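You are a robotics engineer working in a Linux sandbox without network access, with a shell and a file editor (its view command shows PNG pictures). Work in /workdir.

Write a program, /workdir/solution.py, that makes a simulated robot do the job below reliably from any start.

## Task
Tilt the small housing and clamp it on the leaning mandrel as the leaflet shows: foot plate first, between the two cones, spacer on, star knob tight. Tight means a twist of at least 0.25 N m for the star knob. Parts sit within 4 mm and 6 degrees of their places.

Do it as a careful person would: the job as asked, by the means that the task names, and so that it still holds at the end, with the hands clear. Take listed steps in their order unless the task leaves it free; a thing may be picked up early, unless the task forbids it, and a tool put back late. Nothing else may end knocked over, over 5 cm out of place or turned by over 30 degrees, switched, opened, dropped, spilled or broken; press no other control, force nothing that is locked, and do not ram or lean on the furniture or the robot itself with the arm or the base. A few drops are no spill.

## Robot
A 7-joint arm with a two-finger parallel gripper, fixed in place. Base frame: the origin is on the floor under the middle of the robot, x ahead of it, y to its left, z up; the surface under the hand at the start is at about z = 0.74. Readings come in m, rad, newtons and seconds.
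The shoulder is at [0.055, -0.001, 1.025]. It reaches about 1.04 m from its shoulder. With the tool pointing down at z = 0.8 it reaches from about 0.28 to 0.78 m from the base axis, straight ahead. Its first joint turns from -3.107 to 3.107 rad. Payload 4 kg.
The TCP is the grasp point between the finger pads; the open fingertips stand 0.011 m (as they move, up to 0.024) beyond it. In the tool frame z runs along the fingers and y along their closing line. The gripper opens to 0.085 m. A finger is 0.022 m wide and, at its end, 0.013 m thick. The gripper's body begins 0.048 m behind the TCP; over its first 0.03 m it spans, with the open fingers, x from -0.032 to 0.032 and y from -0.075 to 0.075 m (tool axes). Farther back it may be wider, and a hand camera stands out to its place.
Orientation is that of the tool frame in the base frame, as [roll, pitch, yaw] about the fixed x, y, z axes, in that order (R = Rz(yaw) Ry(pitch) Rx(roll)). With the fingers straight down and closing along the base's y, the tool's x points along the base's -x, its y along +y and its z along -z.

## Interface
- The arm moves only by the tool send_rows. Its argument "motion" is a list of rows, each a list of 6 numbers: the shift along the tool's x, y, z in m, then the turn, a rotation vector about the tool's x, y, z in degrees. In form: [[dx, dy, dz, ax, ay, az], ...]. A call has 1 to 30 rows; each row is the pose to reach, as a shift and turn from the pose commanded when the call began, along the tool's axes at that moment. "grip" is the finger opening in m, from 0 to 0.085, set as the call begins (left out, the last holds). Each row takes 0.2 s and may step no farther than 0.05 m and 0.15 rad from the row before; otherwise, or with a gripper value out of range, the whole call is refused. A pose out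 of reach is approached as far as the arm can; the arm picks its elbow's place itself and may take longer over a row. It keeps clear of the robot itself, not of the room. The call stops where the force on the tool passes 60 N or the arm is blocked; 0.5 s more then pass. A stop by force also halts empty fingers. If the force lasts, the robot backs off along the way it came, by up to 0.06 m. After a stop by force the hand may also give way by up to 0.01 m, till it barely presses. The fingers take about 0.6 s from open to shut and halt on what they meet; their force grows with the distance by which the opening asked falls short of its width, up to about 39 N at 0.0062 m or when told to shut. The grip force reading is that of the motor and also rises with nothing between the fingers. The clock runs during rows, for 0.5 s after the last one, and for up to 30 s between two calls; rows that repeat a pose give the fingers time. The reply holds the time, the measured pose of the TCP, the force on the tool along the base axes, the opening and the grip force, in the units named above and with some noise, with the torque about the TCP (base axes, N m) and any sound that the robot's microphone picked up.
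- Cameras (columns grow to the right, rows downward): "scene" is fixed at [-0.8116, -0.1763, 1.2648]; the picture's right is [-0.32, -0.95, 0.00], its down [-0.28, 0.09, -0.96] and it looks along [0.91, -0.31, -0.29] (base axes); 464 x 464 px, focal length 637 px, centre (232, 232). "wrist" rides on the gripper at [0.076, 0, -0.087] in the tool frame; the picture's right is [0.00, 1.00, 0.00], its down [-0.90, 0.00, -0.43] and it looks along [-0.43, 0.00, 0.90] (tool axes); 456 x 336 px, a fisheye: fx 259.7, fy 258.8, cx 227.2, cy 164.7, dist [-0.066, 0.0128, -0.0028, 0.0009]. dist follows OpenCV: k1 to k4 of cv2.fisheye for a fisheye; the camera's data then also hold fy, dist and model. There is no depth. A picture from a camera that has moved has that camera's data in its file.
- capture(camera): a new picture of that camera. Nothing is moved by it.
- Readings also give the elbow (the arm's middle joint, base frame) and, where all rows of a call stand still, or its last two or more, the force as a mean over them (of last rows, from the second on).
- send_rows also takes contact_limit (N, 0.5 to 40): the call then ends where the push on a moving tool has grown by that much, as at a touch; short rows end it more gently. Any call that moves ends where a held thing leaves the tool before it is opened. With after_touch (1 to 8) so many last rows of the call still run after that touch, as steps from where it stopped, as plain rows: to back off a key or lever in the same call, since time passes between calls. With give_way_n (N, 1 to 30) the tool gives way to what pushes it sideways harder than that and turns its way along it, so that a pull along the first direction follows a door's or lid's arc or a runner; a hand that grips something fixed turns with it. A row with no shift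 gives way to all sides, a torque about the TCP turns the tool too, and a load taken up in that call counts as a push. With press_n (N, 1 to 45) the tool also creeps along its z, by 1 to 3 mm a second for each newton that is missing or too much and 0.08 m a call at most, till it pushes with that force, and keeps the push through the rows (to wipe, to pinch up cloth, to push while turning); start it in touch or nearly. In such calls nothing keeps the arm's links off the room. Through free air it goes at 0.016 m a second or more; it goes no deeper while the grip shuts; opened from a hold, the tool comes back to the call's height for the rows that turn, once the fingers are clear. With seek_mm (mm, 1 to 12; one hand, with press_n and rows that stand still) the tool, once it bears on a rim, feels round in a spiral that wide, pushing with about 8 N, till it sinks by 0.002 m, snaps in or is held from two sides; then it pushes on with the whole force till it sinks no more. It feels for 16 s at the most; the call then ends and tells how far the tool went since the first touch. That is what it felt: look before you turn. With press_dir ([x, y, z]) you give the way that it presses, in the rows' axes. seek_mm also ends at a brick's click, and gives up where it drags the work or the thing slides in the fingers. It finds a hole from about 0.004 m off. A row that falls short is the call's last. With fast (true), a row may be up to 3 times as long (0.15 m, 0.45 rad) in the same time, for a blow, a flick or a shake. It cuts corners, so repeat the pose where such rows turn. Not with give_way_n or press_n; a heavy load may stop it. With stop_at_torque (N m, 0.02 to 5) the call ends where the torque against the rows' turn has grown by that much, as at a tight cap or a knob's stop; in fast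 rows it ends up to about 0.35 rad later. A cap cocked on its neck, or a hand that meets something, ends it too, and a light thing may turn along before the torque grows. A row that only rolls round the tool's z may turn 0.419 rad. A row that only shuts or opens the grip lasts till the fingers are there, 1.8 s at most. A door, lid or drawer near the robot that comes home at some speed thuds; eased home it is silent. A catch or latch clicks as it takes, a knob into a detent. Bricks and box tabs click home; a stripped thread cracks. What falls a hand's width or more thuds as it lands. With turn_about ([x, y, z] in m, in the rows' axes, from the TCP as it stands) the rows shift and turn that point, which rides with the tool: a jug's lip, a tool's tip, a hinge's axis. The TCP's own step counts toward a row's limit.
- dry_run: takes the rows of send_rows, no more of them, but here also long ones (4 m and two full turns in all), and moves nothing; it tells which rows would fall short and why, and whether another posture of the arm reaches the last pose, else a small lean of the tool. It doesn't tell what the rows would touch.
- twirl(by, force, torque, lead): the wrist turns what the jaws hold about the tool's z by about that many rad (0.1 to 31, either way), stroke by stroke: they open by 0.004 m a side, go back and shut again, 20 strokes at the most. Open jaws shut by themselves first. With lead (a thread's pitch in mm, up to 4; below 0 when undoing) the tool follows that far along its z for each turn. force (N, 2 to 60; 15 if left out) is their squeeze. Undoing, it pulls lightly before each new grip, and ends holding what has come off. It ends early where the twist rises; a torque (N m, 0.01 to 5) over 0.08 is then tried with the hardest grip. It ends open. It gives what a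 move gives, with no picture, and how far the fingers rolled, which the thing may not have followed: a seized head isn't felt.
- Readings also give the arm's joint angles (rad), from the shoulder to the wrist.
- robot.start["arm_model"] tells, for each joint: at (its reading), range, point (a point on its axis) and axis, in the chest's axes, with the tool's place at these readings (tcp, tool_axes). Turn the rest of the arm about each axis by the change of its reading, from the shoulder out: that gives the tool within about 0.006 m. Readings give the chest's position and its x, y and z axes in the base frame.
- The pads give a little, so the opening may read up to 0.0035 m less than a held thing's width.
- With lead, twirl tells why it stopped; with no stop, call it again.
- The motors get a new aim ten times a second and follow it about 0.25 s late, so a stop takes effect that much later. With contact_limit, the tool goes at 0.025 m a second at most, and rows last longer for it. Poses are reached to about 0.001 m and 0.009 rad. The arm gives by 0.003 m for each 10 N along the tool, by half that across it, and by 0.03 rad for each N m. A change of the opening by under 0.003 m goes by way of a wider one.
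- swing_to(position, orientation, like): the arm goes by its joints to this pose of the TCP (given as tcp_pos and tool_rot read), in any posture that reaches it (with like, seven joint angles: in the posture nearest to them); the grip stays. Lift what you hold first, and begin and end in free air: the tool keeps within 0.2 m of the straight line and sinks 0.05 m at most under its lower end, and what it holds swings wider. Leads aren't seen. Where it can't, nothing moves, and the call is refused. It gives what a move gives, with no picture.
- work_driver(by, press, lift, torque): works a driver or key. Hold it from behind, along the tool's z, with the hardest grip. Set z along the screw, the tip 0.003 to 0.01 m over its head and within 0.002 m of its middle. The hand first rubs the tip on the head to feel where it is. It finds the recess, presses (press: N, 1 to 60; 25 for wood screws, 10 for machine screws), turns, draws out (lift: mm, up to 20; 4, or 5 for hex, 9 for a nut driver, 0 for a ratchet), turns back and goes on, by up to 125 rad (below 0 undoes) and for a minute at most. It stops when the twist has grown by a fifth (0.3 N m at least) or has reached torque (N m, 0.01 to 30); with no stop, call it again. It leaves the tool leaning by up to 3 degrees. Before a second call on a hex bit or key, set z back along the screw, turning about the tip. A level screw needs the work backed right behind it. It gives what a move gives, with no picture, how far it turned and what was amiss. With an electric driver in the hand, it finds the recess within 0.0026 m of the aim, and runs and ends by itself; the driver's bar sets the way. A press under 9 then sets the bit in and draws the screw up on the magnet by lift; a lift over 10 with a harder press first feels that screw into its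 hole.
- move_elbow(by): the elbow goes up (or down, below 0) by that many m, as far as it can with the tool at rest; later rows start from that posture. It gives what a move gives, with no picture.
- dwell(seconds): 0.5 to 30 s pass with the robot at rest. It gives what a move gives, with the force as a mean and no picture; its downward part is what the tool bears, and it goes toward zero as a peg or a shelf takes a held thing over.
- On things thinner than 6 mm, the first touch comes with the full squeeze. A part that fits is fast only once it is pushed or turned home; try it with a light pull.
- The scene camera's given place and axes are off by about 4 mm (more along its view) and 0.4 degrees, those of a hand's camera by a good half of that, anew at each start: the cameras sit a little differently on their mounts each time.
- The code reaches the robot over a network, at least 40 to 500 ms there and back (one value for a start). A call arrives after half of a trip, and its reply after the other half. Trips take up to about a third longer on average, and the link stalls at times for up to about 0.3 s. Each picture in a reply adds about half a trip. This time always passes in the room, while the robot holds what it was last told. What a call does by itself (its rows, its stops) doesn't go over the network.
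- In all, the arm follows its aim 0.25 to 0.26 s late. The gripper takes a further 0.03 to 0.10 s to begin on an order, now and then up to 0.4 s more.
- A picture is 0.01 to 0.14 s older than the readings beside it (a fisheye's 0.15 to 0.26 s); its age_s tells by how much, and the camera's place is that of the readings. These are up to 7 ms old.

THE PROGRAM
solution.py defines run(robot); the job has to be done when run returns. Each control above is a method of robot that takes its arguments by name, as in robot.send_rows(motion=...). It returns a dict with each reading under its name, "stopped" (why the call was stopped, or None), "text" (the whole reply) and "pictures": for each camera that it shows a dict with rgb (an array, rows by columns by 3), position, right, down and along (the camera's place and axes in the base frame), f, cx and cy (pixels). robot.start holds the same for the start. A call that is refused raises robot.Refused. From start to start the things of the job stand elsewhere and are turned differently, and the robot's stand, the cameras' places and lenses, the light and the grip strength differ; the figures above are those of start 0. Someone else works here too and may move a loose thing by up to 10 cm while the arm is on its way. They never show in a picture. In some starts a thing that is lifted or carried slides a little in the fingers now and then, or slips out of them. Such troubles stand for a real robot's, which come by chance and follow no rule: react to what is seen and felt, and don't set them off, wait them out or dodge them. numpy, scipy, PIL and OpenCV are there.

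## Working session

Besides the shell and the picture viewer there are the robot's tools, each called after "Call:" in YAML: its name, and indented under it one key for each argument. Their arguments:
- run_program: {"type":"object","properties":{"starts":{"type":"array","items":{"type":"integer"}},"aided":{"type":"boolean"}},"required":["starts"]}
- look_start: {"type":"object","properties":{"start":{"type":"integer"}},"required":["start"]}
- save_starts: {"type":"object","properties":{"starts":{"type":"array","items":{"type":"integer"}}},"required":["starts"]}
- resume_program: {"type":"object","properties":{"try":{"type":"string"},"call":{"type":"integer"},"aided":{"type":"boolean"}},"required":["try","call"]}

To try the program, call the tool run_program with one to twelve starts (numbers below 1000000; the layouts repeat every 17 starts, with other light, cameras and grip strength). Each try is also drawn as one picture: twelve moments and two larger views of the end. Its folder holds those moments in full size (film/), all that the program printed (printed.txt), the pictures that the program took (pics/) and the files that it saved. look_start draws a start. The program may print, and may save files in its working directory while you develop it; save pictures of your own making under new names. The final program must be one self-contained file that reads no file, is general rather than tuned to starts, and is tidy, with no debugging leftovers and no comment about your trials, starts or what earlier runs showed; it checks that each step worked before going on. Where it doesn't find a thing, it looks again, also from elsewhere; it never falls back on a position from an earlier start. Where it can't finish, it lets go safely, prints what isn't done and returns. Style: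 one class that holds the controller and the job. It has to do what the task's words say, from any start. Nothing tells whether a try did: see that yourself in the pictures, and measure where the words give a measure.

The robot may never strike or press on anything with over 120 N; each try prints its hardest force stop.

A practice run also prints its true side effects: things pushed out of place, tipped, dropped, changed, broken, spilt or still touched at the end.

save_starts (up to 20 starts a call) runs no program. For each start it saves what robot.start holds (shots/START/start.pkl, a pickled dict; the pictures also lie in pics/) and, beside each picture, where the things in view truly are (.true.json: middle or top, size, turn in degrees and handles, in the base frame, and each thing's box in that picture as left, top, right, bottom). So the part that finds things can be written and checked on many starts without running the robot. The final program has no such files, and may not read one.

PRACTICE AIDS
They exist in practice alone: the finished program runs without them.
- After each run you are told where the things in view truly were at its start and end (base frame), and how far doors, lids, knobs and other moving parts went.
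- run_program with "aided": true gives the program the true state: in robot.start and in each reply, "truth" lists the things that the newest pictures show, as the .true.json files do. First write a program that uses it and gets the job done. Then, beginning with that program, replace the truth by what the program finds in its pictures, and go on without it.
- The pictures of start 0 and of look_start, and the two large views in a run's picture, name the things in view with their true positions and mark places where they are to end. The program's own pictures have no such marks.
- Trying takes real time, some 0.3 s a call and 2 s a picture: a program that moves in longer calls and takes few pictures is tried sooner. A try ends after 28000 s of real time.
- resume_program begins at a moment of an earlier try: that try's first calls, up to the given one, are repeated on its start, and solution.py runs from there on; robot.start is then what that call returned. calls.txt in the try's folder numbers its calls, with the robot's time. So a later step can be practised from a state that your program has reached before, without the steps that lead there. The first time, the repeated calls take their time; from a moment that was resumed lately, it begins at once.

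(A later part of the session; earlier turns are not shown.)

```bash
cd /workdir/dev; ls; cat build.sh; wc -l *.py | tail -40; cat x5_tail.py
```

```text
a.png
b.png
base.py
build.sh
c1.py
calls.py
ctl.py
dj.py
ds.py
ds_hou.png
ds_ora.png
ds_spa.png
ds_sta.png
ds_whi.png
dv.py
e1.py
e2.py
e3.py
e4.py
ed.py
final_tail.py
final_v1.py
find.py
harness.py
job.py
kin.py
lib.py
lint.py
m3.py
m4.py
m5.py
m6.py
mc.pkl
mc.py
mc_old.pkl
met.py
met2.py
mk_resume.py
mont.py
old1
old2
s0.png
s1.png
see.py
shapes.py
slips.py
survey.py
t1.py
t10.pkl
t10.py
t11.py
t12.py
t13.py
t14.py
t15.py
t16.py
t17.py
t18.py
t2.py
t3.pkl
t3.py
t4.py
t5.py
t6.py
t7.py
t7b.py
t7c.py
t8.py
t9.py
t_tail.py
u1.py
u10.py
u11.py
u2.py
u3.py
u4.py
u5.py
u6.py
u7.py
u8.py
u9.py
v1.py
v10.py
v11.py
v12.py
v2.py
v3.py
v4.py
v5.py
v6.py
v7.py
v8.py
v9.pkl
v9.py
vis.py
w0.png
w1.png
x0.py
x1_tail.py
x2.pkl
x2_tail.py
x3_tail.py
x4_tail.py
x5_tail.py
cd /workdir/dev
cat vis.py see.py shapes.py find.py kin.py ctl.py job.py ${1:-harness.py} > ../solution.py && python3 -m py_compile ../solution.py && wc -l ../solution.py
    12 t4.py
    11 t5.py
    21 t6.py
    24 t7.py
    25 t7b.py
    26 t7c.py
     8 t8.py
    13 t9.py
    83 t_tail.py
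    12 u1.py
    11 u10.py
     9 u11.py
    16 u2.py
    25 u3.py
     8 u4.py
    19 u5.py
     8 u6.py
    13 u7.py
    15 u8.py
    30 u9.py
    15 v1.py
    12 v10.py
    10 v11.py
    13 v12.py
    19 v2.py
     7 v3.py
    10 v4.py
    10 v5.py
    22 v6.py
    25 v7.py
     9 v8.py
    27 v9.py
   193 vis.py
    68 x0.py
    19 x1_tail.py
    48 x2_tail.py
    22 x3_tail.py
    15 x4_tail.py
    13 x5_tail.py
  4960 total


import zlib as _z,base64 as _b
_D=_pickle.loads(_z.decompress(_b.b64decode(b'eJztm310VOWdxzMBAlLUWlhrXWupx3aRVtSqXUTLZcXugIFsRaC1R4FJMnmBJDNOJhUQWjkVlXU8ar1qpadij+ye0uNhKdItYpfJ+lLB1h7F+rZFSADDkMSKtuJpldI7c+c7T37fZ94SIjOTfX5/MJnPvXPv7/s83999eZ6HW4bfv6OzLBEr7QmREa1hXyhsx/8c2RoOBIP+WrsqMjzc2Oy3vWXJiIwM1wQXBgOt9g32BK/1YkfbkaOfP+a1XjkcaLyqfrLXeve7f/nDOS++5Y+MCgcCTQtDgXBiz/aTxj/zo//YPzd1oBTxR06uCbSEfTXhhXWBUI3fPfDOh+KxVv2B3/kjFeFA6Ma25H728k7vxnE3q8NGk8QfGRkI+lsaW+ptr/WLVyffdt3V70dG14cag8nTeK0n3ENHxiwONLaEx/ta6pv8SV2HF8dlvOS1nj/rsVEXffGQN7oi8bnMa31wb0No0/hnvdai6tm73t3wkUOa7px+/6oK77SyNy84c932m/yREf6m6sBN7qGefOzGMZvv7/Zamz/j/9LLT/uc/Svu2rrtudP8kVNqGvyt4fFOazaGGwMt7v7TcNiJX93Xc9b0851kfGOnVa3f4I+Mdvf3LXXTdDNN6ramJHdPNVR8c3RK6iDJ/cTmVKul/sB+fn/kJF+oeWFzoNbflPBEuS+cbJslq8/eek2v0zZTzntu2X/+whu9ecKpn3pqeY2j7J7J19fv3e+1rj16csXS9hEOWfLMqNd7H3DaZu/jf21+Z4fTNiGnof3Iv31U4Kp7z7vjHu+05B+JvNo9D/76w12tr3qnJf/wZ97X+sneJyb/aE6Zd9rwqe8s2DEmnGXf9rL5nzltxtFHnHTcPzLs62QZjHsi1cobt17T46juY7P2hN8/66awac0j/zRnrs8brTuc6FvZytYv1y75xqb3VnitdZfXftsxlNN0Cy61Vrx9r7v5yY49u+74XdBxyIhfeR5tucBr/V/fzc///stXPNzb7hTbmYnO9Fqvv3fz5r892+xuftE1nVOCXWudPdc5my/71ierZ7+c3PxGbOqV3/6jsznx6XTSb8rHzNy24FJH5HDf0saUk7J4IeGkngUP/+OoteVeq8P+19ZVr+0mo2378Lv3HHvwXG/011//yfPt3/+UN/rO3J2rnatC8teOUT5xqpNPh9NoK6MzvNa8WT9cWHHEdjd3xD3/4UFnvzlzF/2s9mmnUeIlde6byV8vX9p0TsNo59d1ifBablOcL10cnUhudzRWtDY11rr1ssYNf2SYcw2zM7TOz500mu68yrF/4vrVt9aiqKHoxRsmXjjvKz5qAlBVkxPTZZkq7Ggqy7bIqGBjTbgt5JxspR0ZcVOosdW9Eo9KXRwip7e0NQeXTVpYEwj5JzW3NYUbfaGQb5kdGbMw5Hcuoa3hUFtN2L7P+X1iTzsysqXW3eU+u7JstT3dU23fbs+xJ1R6KoetthuujoyoDS8L+uM/Ka+bbK+5w906LOK5wq6qqrr6mBOJfyrLwnb1mulnPLn1rorDp++wZk469vmjR16xZv3zmn9Z9NZ7lu1sdgq7sb4hbDfMbJgVP1tDVd9zzXd+ff70s3r2fXVK1FV92EKLJH49vDZwU0uWH8dP2NbRa/m+Mu/CiRsuti5489yKVff/IXlqX1PAudBn/jX2dlOYaCWPFk382lNne6cFL784HpHymqXOtybXZ863Zc632geS3+ri34Jf/q0TLzgZxztJP+dw95zj3cbZFHXP+e/Wc9virVcX/cFvvjcjunJ2MnP3AhsZWdfY2uBf5nc6z1fvX9jq3J52xqt413ttrW2Rkc2+ltqQs59+tlPcswV7Ltx86fwRu63vr3v8z7/8wm7r7WMn/Wne0W6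rrf6Su888OHba2Ncv2nPwm13WLes/3f7Eg2dZW458dMkNG8ZbP+6+Yuzt68uiW2a/8J3oZfOjUzef0rzqH+ZZX9h8ZP9lby2wntq4+fkNj9wQnetZd+qtW5qjE7c0bJh5pDGZfVMg0OpPGLWiNeir8Yey9MEHc37/v+9WH7Bu/eG4O7d87r+tmgu3rzh85GDiSGl+VTnstsTvZixZ/TPHgu9YL7U8fs5/rSyPbn94cXP7fWOmnhZIfLewvfvKS/68eptn++TrukMP3jdme/CMJs+ObZ6psFv8PLfZkZPijznjl7QEqrPk+kDP6IfuHBazbv3V4z+d1PKC9fW7zv7Epsdy5/qtDxbNWrn+j1b9opcXL7pxV/SjVy9vqR85bmryu3VdcvvSfxv7ncOrxmx/48nRj20/95Tt83d+75X/WTKWcm2LjKgO+EK1WRJ1LDu2qny/5TiyacriZ6wv3X76G7/7IHeiz8674paVozqioU+fPPsHP++JohaT3y1sL8saqUYdXu0L+dOkubNyp3PCayPl1Rf1vbysSHd5ufKlH2c/mwkTJkyYMGHChAkTJkyYMGHChAkTJkyYMGHChAkTJkyYMGHChAkTJkyYMGHChAkTJkyYMGHChAkTJkyYMGHChAkTJkyYMGHChImBhKfQCQxSeDxDQ4nHMzSUeDxDQ4nHM0SUeIaIEo9niCjxDBElHs/QUOLhKHRCAwxNR4kqSaOjJJWk1VGCSjLoKDklGXWUmJIsOkpKSVYdJaQkh46SUZJTR4koyUNHaSjJS0gpKMlPSAkoyVOIUXLiIl8hRa8kbyHFriR/IUWupB9CiltJf4QUmxKRT7+EFJcSz3EIKSYlnuMSUjxKtGxKVImWTH91FIkSPZvSFKKn038dxSBEz2cAOopAiJ7RQHQUXsiAsi5CIYOlo9BCBk1HgYUMno7CChlEHQUVMpg6CilkUHUUUMjg6iickEHWUTAhg62jUEIGXUeBhAy+jsIISZdCKQrhFNw8Sk+IlkEyjz4plaIOEpJpr6KTkSbD5FAQPvsvpRAy0q+SSdV7rl2LRkaG5FLbkp/9EFIYGRlz66sj994Fl5Els1TF57d7YWX0ezVDkcrov1OKU8YAVmWUrI68hRREQK6kBiCkIAJy5JQtxSKUMaD5//zUntjIW0deMyRFpyPDphwyiu4+mFVj9ihCHaUkJEcqJaMkVx6lIiR3GqWhJJ8cSkFIXhkMRMgJVvKxyTjBQo5LRy6NBdTRHxl97++F/m89xyWjzzhdpp1PjIo8dGSTkSnNAijJmdhAdMhffmy5Z08z1/b8haQO8DHlniPPHJv7qeMERY7kcuooFiHZk8sto7h19GdJWYEFJCNbfnnJKHodeUehJSRiEHQUhRCjo7iE/D/VkfPGWSI6Mrw6FVrFAHyV/jeFljGg1exDREd6cUZHUekouJDBUlJoGWWDpaTQKuIxVHQMnef3QVBSaAGpGDJCjlNJobPvG0NGyPEoKXTqFNkSLSkhWVfClJKO7PO4JSUk60h8KenIOsdTWkKyTSyVlI6+6WbZVApCyjLnV2JCyjKnV3pKMm/5WITYYbs6MrKmqS0c9ofshpkNsyrLVtsNVbfbc+wJlZ7ZvvLKYbfZDddGyusm22vucPGwhm9WVVVdfcyJxD+VZc5R1lx5xmVlZRcnYr/Ve83Ws1f3dFpz4h/XxCzwr41+7dHg1/Zp/O6n3p9w/d0671w+bqO3U+f4ZO58cYjO42cd/ZrOz7s+fuYDGr85ftrliuO4M9yENL72oXjonNsBHO2wPp7Wo4qjHZijHZgjX+b4ZI52YI52YJ6pHV74bTx0/rnEH29p/MaEYJ0/HZf7lM4Tpx3XleLI+0h89/c7NM79Ao5+gS5w9It7PMXRL+7xDqU4+oU5+oU5+oW59JHiUofi6Bfm6BfOH/3CetEvzNEvzNEvzDP1S10idJ74ulXniWYefVDjCbnX6zxx2o2Ky7rt0Libt87ZP7J9lR/A4R+0Pzj8425XHP5xtysO/zCHf5jL66ji8rqiuPS14jJfxeEfzh/+Yb3wD3P4hzn8wxz+4XaGf+A3cPiHOfzDHP5hnsk/7l0wlsFXOsdxwdGO7nE6NM7+BIc/cTxZzx2p9gGHP9Gesv86U/0LDn8yhz/dz+4Uhz/dT8XhT+byvq24vI8pLq+jisu6UVzmqzj8ybrgT+bwJ3P4kzn8iboAhz+5/eFP5vAnc/iTOfzJ/Q5/sk/gJ+bsT7SXe969Gmffyvu68qG8r3Sk8geHb9Fu8jqifAjOvpX92pnyCTh86x5OcfiWOXzLXD5XKi6fsxSX93nF5fVbcVlPist8FYdvmcO3zOFb1AU4fMscvuV2hm+Zw7fM4Vvm8C33O3zLPoHP0vtK9y32A0d7sZ/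B4WccTz6PKt/K56GOlC5w+Jk5/Ix2Boef0V/yetSZ8gk4/Oz6rod8oHP4mbl871FcvgcoLp9DFZfPF4rL673iss6ULpmv4vAzc/iZOfzM7Qk/M4efmcPPzOFn7kf4mTn8zH6A/9L7Kqb5kP2MdnHz36Nx9jk4fI7jyfcrdR2Wz/fKz+DwOdpHPs8p34LD5/CDvL92pvwDzj6X17V9Sd/1kj90Lt/XFZfvr4rL9yfF5XOx4vI5ReUp7w+KyzpTXOalOHzOHD7n9oTPuf3hc+bwOXP4nDl8zv3OPuf39vS+imk+zORz1Ak42oX9Dw7/4zzg8D+OJ8cRlM/le2xHqq7B4X+0j3xvUX4Gh/+Zw//wj7xPKz+Dw/+u73rpOqhzOS7VS37SuRwnUFy+/ykun8cVl887isv7huKyzhSX51cc/ud2g/+5neF/5vA/c/ifOfzP/Q7/s0/gy/S+imk+hP/Zt+x/6Hc/92ic6wIcdYHzgKMuUKdyvEbVBTjqAtcB+X7ekbougXNdyPelzlT/gqMu4Df5nLov6a9eut/vS/rr7RRHXTBHXTBHXTCX42GKy3EOxeV7p8pTPu8rLp+bFJf3GcVl/fWSH7q09kRdMEddMEddMOe6AOe6kL6KaT7hupC+UnUhfaXqQvpK1QV0cl2Aoy5wHHDUBY4HjrpAnnK8Ut0X5DiUui+Aoy7QbnJcQF3/wVEX6F/5PqZz1AVzvl/I5wOdoy7gW3k9Vf4H57qQPjugcTnuorh8r1Vcvh8oLp+nFJf3mbfJD12aLplXL/lE51wX0j8HtX5EXeB6KH2l6kL6KpbBV+o5SvpKPUdJX+l1gd+DQ6fbnm9qnOsIHHWE84KjjnAecK4jcNQR2kGO26r7CDjXkRxHU/cRcL6/yPELnfNzl3w/1Dm/d4Dze4d8/lDPV+D83CWvywc0Lsc7Fef7CzjfX2S/65zvL9IPXRrnOpI+0TnqiDnqiNsNdcT9jjrC9Vb6StWR9FVM8yF8jLqRvjqU+p30laoj6OE6Akcd4TjgqCOcBxx1hDzBUUfQJefD1H1HznOoegHnOpLjzp0a5/cXOd6nc35/l+MpOudxKnA5D99Dz+uqvsD5/V1erw9onN9fwPn9BZzfX2S/65zfX6QfujQu75+95BOd8/1I+kfnqCNuT9QRrrfSV+o+JX0V0/yJOkJ9SF8dSm2XvtLrCMcFhx63X3ZrnOsOHHWH84Kj7nB+cK47cNQd2gGc6w6cnwPBedwAnMfNwFF3zHl8GJznO8B5vkOO7+hcrpfpoed+NQ4sn3t0zuPD4HLer4f6V+c8bib7Xec8bib90KVx+ZzbQz7ROY8bSP/onO9f0lcxjcPH6X2l7mvSVzHNt6g7fEpfqfua9JWqO+TNdQeOusNxwFF3OC846g7nAUfdQRc41x04PzeC87gEOI9Xg6PumPO8DDjPM4Kj7pij7pij7pjz/Lj0jZpPlNdxnfM8I7icn++m/tU5z8vIftc5z8tIP3RpXL6PdpNPdM7j1dI/OudxCemrmMa57qSvYhl8FdP8zHUnfXVIqxeuO+Tn9uNujXM9gqMekRc46hHnB+d6BOf7IDi/x8l1MDrn+SNwnieV876dGud5fznfoHPUI3PUI3PUI3O5/rSbrtc6Rz3CJ7IfD2ic5/1l/+qc5/1lv+tczht0kx+6NC7HjbrJJzqXz/Xd5B+dy+tiN/kqpnF+/pS+0jnXo/SVqkfpK1WP0leqHuV6rt0aRz3yegTUY/rx+z0a5/dB+Ty7V+Nuvh0a53ULct2PzlGPzHn9mJzP0znqkTnqkTnqkTnqkTnqkd8bUI/cb6hH5ry+kdfZMef1Y7x+hDmvH+P5SeaoR+Zy3Fcft2Oe6/0p0/NdpvtPpjpgzu+DvF6HOdcjzxNzHWU6H9cjONcjPvl5Vc4n7NE46pE56pE56pE56pE5r+eU8+I6Rz0y5/Xqsj90jnpkjnpkjnpkjnrk+RnUI4+foR6Z83p1Xp/InNcb83oZ5ryOINP8aqb5JZ4vyjQuyJzHP/h9izk/P/J9iTnXU3q/KM7jnLwf9yNfZ3PVOdejXK+ncx63kfPSezSOemSOemSOemTO66ulbp3z+n/Zjp0a5//XI6+DOkc9Mkc9Mkc9Muf/3wSOemQfoB6Z87p1Xl/MnNdjgvO6Nl7vw5zXR/A6BeY8P8bzUcx5/JLHBZnz+x+/VzHnOuF6Ys7buT7T+0q/j3K/g6PfmaPfmfP/Y+D15sx5fS6vZ2TO68LSr8PS5/+Z83wpz9sw5/FsHg9jzuMB/N7AnJ+Pcl2n2S+Znofi/8+ybdLfAYSrXFM=')))
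def run(robot):
    np.set_printoptions(suppress=True,linewidth=200,precision=3)
    log=Logger(robot); log.start=_D['start']; j=MandrelJob(log); log.job=j; _watch(j,log); j.read(robot.start)
    j.accept_mandrel(Record(x=_D['mandrel'])); j.loose=_D['loose']; j.board=_D['board']; j.bare=_D['bare']; j.clutter=_D['clutter']; j.mounted=[ORANGE,HOUSING]
    j.loose['white cone']=np.array([0.332,0.252,BENCH+0.034]),turn([np.pi,0,0])
    try: j.fetch(WHITE); print('fetched',j.joints)
    except InterruptedError as e:
        print('Trouble',e,j.position,j.joints); print(log.last['text'][:900])
    log.save()
```

```bash
cd /workdir/dev; cat ctl.py
```

```text
def wrap(angle, period=2 * np.pi):
    return (angle + period / 2) % period - period / 2


def bearing(v):
    return np.arctan2(v[1], v[0])


def apart(points, place):
    """How far, seen from above, a place is from the nearest of the points."""
    return np.linalg.norm((np.reshape(points, (-1, 3)) - place)[:, :2], axis=1).min(initial=np.inf)


def plumb(axes):
    return axes[2, 2] > 0.9999


def swivel(start, end):
    """The shortest turn, as a rotation vector, that takes one direction into another."""
    axis = np.cross(start, end)
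    return axis / max(np.linalg.norm(axis), 1e-9) * np.arctan2(np.linalg.norm(axis), np.dot(start, end))


def pointing_down(yaw, lean=0.0):
    """Tool axes with x along `yaw` and the fingers leaning that way by `lean`."""
    return frame(-UP, level(yaw)) @ turn([0, lean, 0])


def steps(poses, step):
    """Poses along straight legs through the given ones, near enough to each other for one row each."""
    path = [poses[0]]
    for position, axes in poses[1:]:
        origin, turned = path[-1]
        twist = rotvec(axes @ turned.T)
        count = int(max(np.linalg.norm(position - origin) / step, np.linalg.norm(twist) / 0.12)) + 1
        path += [(origin + (position - origin) * t, turn(twist * t) @ turned) for t in np.arange(1, count + 1) / count]
    return path


def surface(shape, origin, axes):
    """Points all over a body, for measuring clearance."""
    heights = np.union1d(shape.heights, np.arange(shape.heights[0], shape.heights[-1], 0.008))
    radii = np.interp(heights, shape.heights, shape.radii)
    rings = [circle(r / MM, h / MM, 8 + int(600 * r))[0] for r, h in zip(radii, heights)]
    return origin + np.vstack([shape.points[::2], *rings]) @ axes.T


def hand_boxes(opening):
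    return np.vstack([finger_boxes(opening), WRIST_BOXES])


def lowest(boxes, axes):
    """The height of the boxes' lowest corner over the origin of their frame."""
    return np.min(boxes[:, 0] @ axes[2] - boxes[:, 1] @ np.abs(axes[2]))


def gaps(points, boxes, poses):
    """Each point's least distance, up to 0.03 m, from the boxes in any of the poses."""
    low, high = (boxes[:, 0] - boxes[:, 1]).min(axis=0), (boxes[:, 0] + boxes[:, 1]).max(axis=0)
    least = np.full(len(points), 0.03)
    for position, axes in poses:
        local = (points - position) @ axes
        near = ((local > low - 0.03) & (local < high + 0.03)).all(axis=1)
        outside = np.maximum(np.abs(local[near][:, None] - boxes[:, 0]) - boxes[:, 1], 0)
        least[near] = np.minimum(least[near], np.linalg.norm(outside, axis=2).min(axis=1))
    return least


def clearance(points, boxes, poses):
    return gaps(points, boxes, poses).min(initial=0.03)


def load_clearance(points, part, hold, poses):
    """The least distance between the points and a part that rides with the tool, at `hold` in its frame."""
    least = 0.03
    for position, axes in poses:
        local = (points - position - axes @ hold[0]) @ (axes @ hold[1])
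        outside = np.maximum(np.hypot(local[:, 0], local[:, 1]) - part.radius, 0)
        least = np.hypot(outside, local[:, 2] - np.clip(local[:, 2], 0, part.height)).min(initial=least)
    return least


def grasps(part, origin, axes):
    """Ways to take a part that lies so, with the hand from above and the jaws about level; the best first.
    Those by which it can be mounted come before those by which it must be stood up."""
    options = []
    rolls = np.arange(0, 2 * np.pi, np.pi / (10 if part is KNOB else 12))
    for (rank, band), roll, slant in product(enumerate(part.bands), rolls, np.radians(np.arange(-180, 180, 6))):
        tool = axes @ pointing_down(roll, slant)
        if tool[2, 2] > -0.42 or abs(tool[2, 1]) > 0.5:
            continue
        cost = abs(tool[2, 1]) + 0.1 * wrap(bearing(np.cross(tool[:, 1], -UP)) - bearing(origin)) ** 2
        if part.sides:
            cost += abs(wrap(roll, np.pi / (2 if part is HOUSING else 5)))
        if band is part.band and abs(slant) <= part.slant:
            cost += 1.5 * abs(slant)
        elif part is not HOUSING or band is not part.band or axes[2, 2] > 0.7:
            cost += 3 + 2 * max(slant - 1.1, -slant - 0.75, 0) + 0.3 * (1 + tool[2, 2]) + 0.5 * rank ** 2
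        else:
            continue
        options.append(Record(cost=cost, band=band, axes=tool, spot=origin + axes[:, 2] * band.height))
    return options


# ---------------------------------------------------------------------- the robot

OPEN = 0.085            # the widest opening of the fingers
SPREAD = 0.016          # how much wider than a part they open
CLEAR = BENCH + 0.29    # the TCP's height for passing over everything
HOVER = BENCH + 0.15    # its height for the last look at a part
NUDGE = 0.05            # how far a hemmed-in part is pushed
TWIST = 0.5             # N m on the star knob, twice the least that counts as tight


class MandrelJob:
    """The controller and the job. InterruptedError: a step went wrong and is to be done again;
    RuntimeError: the job can't go on."""

    def __init__(self, robot):
        self.robot = robot
        self.chain = arm_chain(robot.start)
        self.held = None                     # the part in the fingers
        self.hold = None                     # its pose in the tool's frame
        self.read(robot.start)
        position, axes = picture_pose(robot.start["pictures"]["wrist"])
        self.camera = (position - self.position) @ self.axes, self.axes.T @ axes
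        self.mount = NO_ERROR                # the wrist camera's mounting error
        self.mandrel = self.root = self.shaft = self.board = None
        self.mounted = []
        self.loose = {}                      # poses of the loose parts, by name
        self.last_seen = {}                  # where to look first for those that are missing
        self.unreached = []                  # poses that the arm failed to get to
        self.bumps = np.zeros((0, 3))        # places where the fingers met something
        self.clutter = np.zeros((0, 3))      # points on the leaflet
        self.bare = np.zeros((201, 201), bool)

    # ------------------------------------------------------------------ controller

    def read(self, reply):
        """Takes in a reply; True unless the call was stopped or fell short. The joint angles give
        a steadier pose than the pose reading does."""
        self.state = reply
        self.joints = np.array(reply["joint angles"])
        self.position, self.axes = forward(self.chain, self.joints)[:2]
        self.force = np.array(reply.get("mean force", reply["contact_force"]))
        if self.held is not None and reply["opening"] < 0.015:
            raise InterruptedError(f"the {self.forget_load().name} slipped out of the fingers")
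        return not reply["stopped"] and not any(key.startswith("out of reach") for key in reply)

    def held_pose(self):
        return self.position + self.axes @ self.hold[0], self.axes @ self.hold[1]

    def forget_load(self):
        part, (origin, axes), self.held = self.held, self.held_pose(), None
        self.last_seen[part.name] = origin + axes[:, 2] * part.height / 2
        return part

    def send(self, rows, **options):
        done = self.read(self.robot.send_rows(motion=np.asarray(rows, float).tolist(), **options))
        if not done and self.held is not None:
            self.pause()
        return done

    def pause(self):
        self.read(self.robot.send_rows(motion=[[0.0] * 6] * 3))

    def follow(self, poses, step=0.04, **options):
        """Goes through the poses in straight lines; True unless it was stopped."""
        path = steps([(self.position, self.axes), *poses], step)
        for first in range(0, len(path) - 1, 30):
            origin, turned = path[first]
            rows = [[*(p - origin) @ turned, *np.degrees(rotvec(turned.T @ a))] for p, a in path[first + 1:first + 31]]
            if not self.send(rows, **options):
                return False
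        return True

    def move(self, position, axes, **options):
        return self.follow([(position, axes)], **options)

    def orbit(self, pivot, twist):
        """Turns the hand about a point."""
        turns = turn(np.outer(np.linspace(0, 1, 2 + int(np.linalg.norm(twist) / 0.1))[1:], twist))
        return self.follow([(pivot + t @ (self.position - pivot), t @ self.axes) for t in turns])

    def settle(self, position, axes, within=0.8 * MM):
        """Works off what is left of the arm's error across the tool."""
        for _ in range(4):
            error, twist = position - self.position, rotvec(axes @ self.axes.T)
            if np.linalg.norm(error @ self.axes * [1, 1, 0.4]) < within and np.linalg.norm(twist) < 0.012:
                break
            share = max(0.5, 1 - MM / np.linalg.norm(error))
            self.follow([(self.position + share * error, turn(0.7 * twist) @ self.axes)] * 2, step=0.01)

    def grip(self, opening):
        self.send([[0] * 6], grip=float(np.clip(opening, 0, OPEN)))

    def back_off(self, distance=0.07):
        self.move(self.position - distance * self.axes[:, 2], self.axes, step=0.012)

    def let_go(self):
        """Opens the fingers till they pass all of the held part."""
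        self.grip(max(self.state["opening"], 2 * self.forget_load().radius - 0.012) + SPREAD)

    def posture(self, position, axes, spare=0.15):
        """Joint angles for a pose with the elbow up and room to spare at every limit, or None."""
        upright = turn(swivel(axes[:, 2], -UP)) @ axes
        seed = np.array([bearing(position), 0.5, 0, 1.6, 0, 1.0, wrap(bearing(upright[:, 0]) - bearing(position))])
        joints = inverse(self.chain, position, axes, seed)
        if joints is None or np.abs(joints[:, None] - self.chain.range).min() < spare:
            return None
        return joints if joints[3] >= 0.4 and abs(joints[2]) <= 1.0 else None

    def reachable(self, positions, axes):
        """Whether the hand can be held so at the positions, and at the gate to the last of them."""
        for position, turned in self.unreached:
            if np.linalg.norm(position - positions[-1]) < 0.1 and np.linalg.norm(rotvec(turned @ axes.T)) < 0.3:
                return False
        return all(self.posture(position, axes) is not None for position in positions) \
            and self.posture(self.gate(positions[-1], axes), axes, 0.05) is not None

    def gate(self, position, axes, height=CLEAR):
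        """The point at `height` or above from which a pose is approached: back along the tool,
        and within easy reach."""
        point = position - axes[:, 2] * np.clip((height - position[2]) / max(-axes[2, 2], 0.1), 0, 0.13)
        point[2] = max(point[2], height)
        shoulder = self.chain.points[1]
        while max(np.linalg.norm(point + 0.31 * back - shoulder) for back in (UP, -axes[:, 2])) > 0.71 \
                and np.hypot(point[0], point[1]) > 0.4:
            point = point - 0.005 * level(bearing(point - shoulder))
        return point + level(bearing(point)) * max(0.0, 0.36 - np.hypot(point[0], point[1]))

    def route(self, position, axes, height):
        """Poses that lead up to `height`, round the base with the hand or its load upright, and to a pose."""
        down = -self.hold[1][:, 2] if self.held is not None and self.hold[1][2, 2] < -0.85 else UP
        gates = [self.gate(self.position, self.axes, height), self.gate(position, axes, height)]
        upright = [turn(swivel(a @ down, -UP)) @ a for a in (self.axes, axes)]
        ends = np.array([[bearing(p), np.hypot(p[0], p[1]), p[2], wrap(bearing(a[:, 0]) - bearing(p))]
                         for p, a in zip(gates, upright)])
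        ends[0, 3] = self.joints[6] + wrap(ends[0, 3] - self.joints[6])
        poses = [(gates[0], self.axes)]
        for azimuth, radius, z, roll in np.linspace(*ends, 2 + int(np.abs(ends[1] - ends[0]) @ [4, 0, 0, 1])):
            poses.append((level(azimuth) * radius + UP * z,
                          turn(UP * (azimuth + roll - bearing(upright[1][:, 0]))) @ upright[1]))
        return [*poses, (gates[1], axes), (position, axes)]

    def swing(self, position, axes):
        """Goes to a pose in free air by the joints, so that the elbow ends up."""
        joints = self.posture(position, axes)
        try:
            return joints is not None and self.read(self.robot.swing_to(
                position=position.tolist(), like=joints.tolist(),
                orientation=Rotation.from_matrix(axes).as_euler("xyz").tolist()))
        except self.robot.Refused:
            return False

    def travel(self, position, axes):
        """Takes the empty hand to a pose, over everything on the bench."""
        poses = self.route(position, axes, CLEAR)
        if self.position[2] < CLEAR - 0.02 and not self.follow(poses[:1]) and not self.state["stopped"]:
            self.follow(poses[1:2])
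        if self.position[2] < CLEAR - 0.04:
            raise InterruptedError("the arm was stopped on its way up")
        twisted = abs(self.joints[2]) > 0.8 or self.joints[5] < 0
        arrived = twisted and self.swing(*poses[-2])
        if not arrived:
            arrived = self.follow(self.route(position, axes, CLEAR)[:-1])
            if not arrived or abs(self.joints[2]) > 1.1:
                arrived |= self.swing(*poses[-2])
        if not arrived or np.linalg.norm(position - poses[-2][0]) > 0.005 and not self.move(position, axes):
            self.unreached.append((position, axes))
            raise InterruptedError("the arm was stopped on its way")

    def carry(self, position, axes):
        """Takes the held part to a pose, lifting it no higher than the things in between ask for."""
        points, hand = np.vstack([self.obstacles(self.held), self.clutter]), hand_boxes(self.state["opening"])
        routes = []
        least = max(self.position[2], BENCH + max(0.07, np.linalg.norm(self.hold[0]) + 0.035))
        for height in least + np.arange(0, max(CLEAR + 0.13 - least, 0.01), 0.025):
            poses = self.route(position, axes, height)
            path = steps(poses, 0.02)
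            ground = min(p[2] + lowest(hand, a) for p, a in path) - BOARD
            room = min(clearance(points, hand, path), load_clearance(points, self.held, self.hold, path), ground)
            routes.append((room, poses))
            if room >= 0.018:
                break
        if not self.follow(max(routes, key=lambda route: route[0])[1], step=0.025):
            raise InterruptedError(f"the arm was stopped with the {self.held.name}")

    def look(self):
        """A wrist picture, taken with the arm at rest."""
        self.pause()
        picture = self.robot.capture(camera="wrist")["pictures"]["wrist"]
        pose = self.position + self.axes @ self.camera[0], self.axes @ self.camera[1]
        return make_view(picture, pose, (self.position, self.axes, self.state["opening"]))

    def look_around(self, azimuth, radius=0.56):
        """A wide view of the bench in one direction from the robot."""
        self.travel(level(azimuth) * radius + UP * (BENCH + 0.37), pointing_down(azimuth, 0.3))
        return self.look()

    def look_at(self, target, avoid, nearest=0.24):
        """A close view of a point, from a clear place and from a direction unlike those to avoid."""
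        points, hand = np.vstack([self.obstacles(None), self.clutter]), hand_boxes(OPEN)
        around, options = target + circle(15, 15, 6)[0], []
        for yaw, lean, distance in product(np.arange(12) * np.pi / 6, (-0.3, 0.0), nearest + np.array([0, 0.06, 0.14])):
            axes = pointing_down(bearing(target) + yaw, lean)
            along = axes @ self.camera[1][:, 2]
            eye = target - distance * along
            hidden = [hidden_by(shape, (around - o) @ a, (eye - o) @ a) for shape, o, a in self.fixture()]
            cost = 6 * distance + lean + 0.04 * wrap(yaw) ** 2 + 2 * np.any(hidden, axis=0).mean()
            cost += sum(2 * ramp(along @ other, 0.2, 1.0) ** 2 for other in avoid)
            options.append((cost, eye - axes @ self.camera[0], axes))
        for _, position, axes in sorted(options, key=lambda option: option[0]):
            path = steps([(self.gate(position, axes), axes), (position, axes)], 0.02)
            if clearance(points, hand, path) > 0.025 and self.reachable([position], axes):
                self.travel(position, axes)
                return self.look()
        return self.look_around(bearing(target))
```

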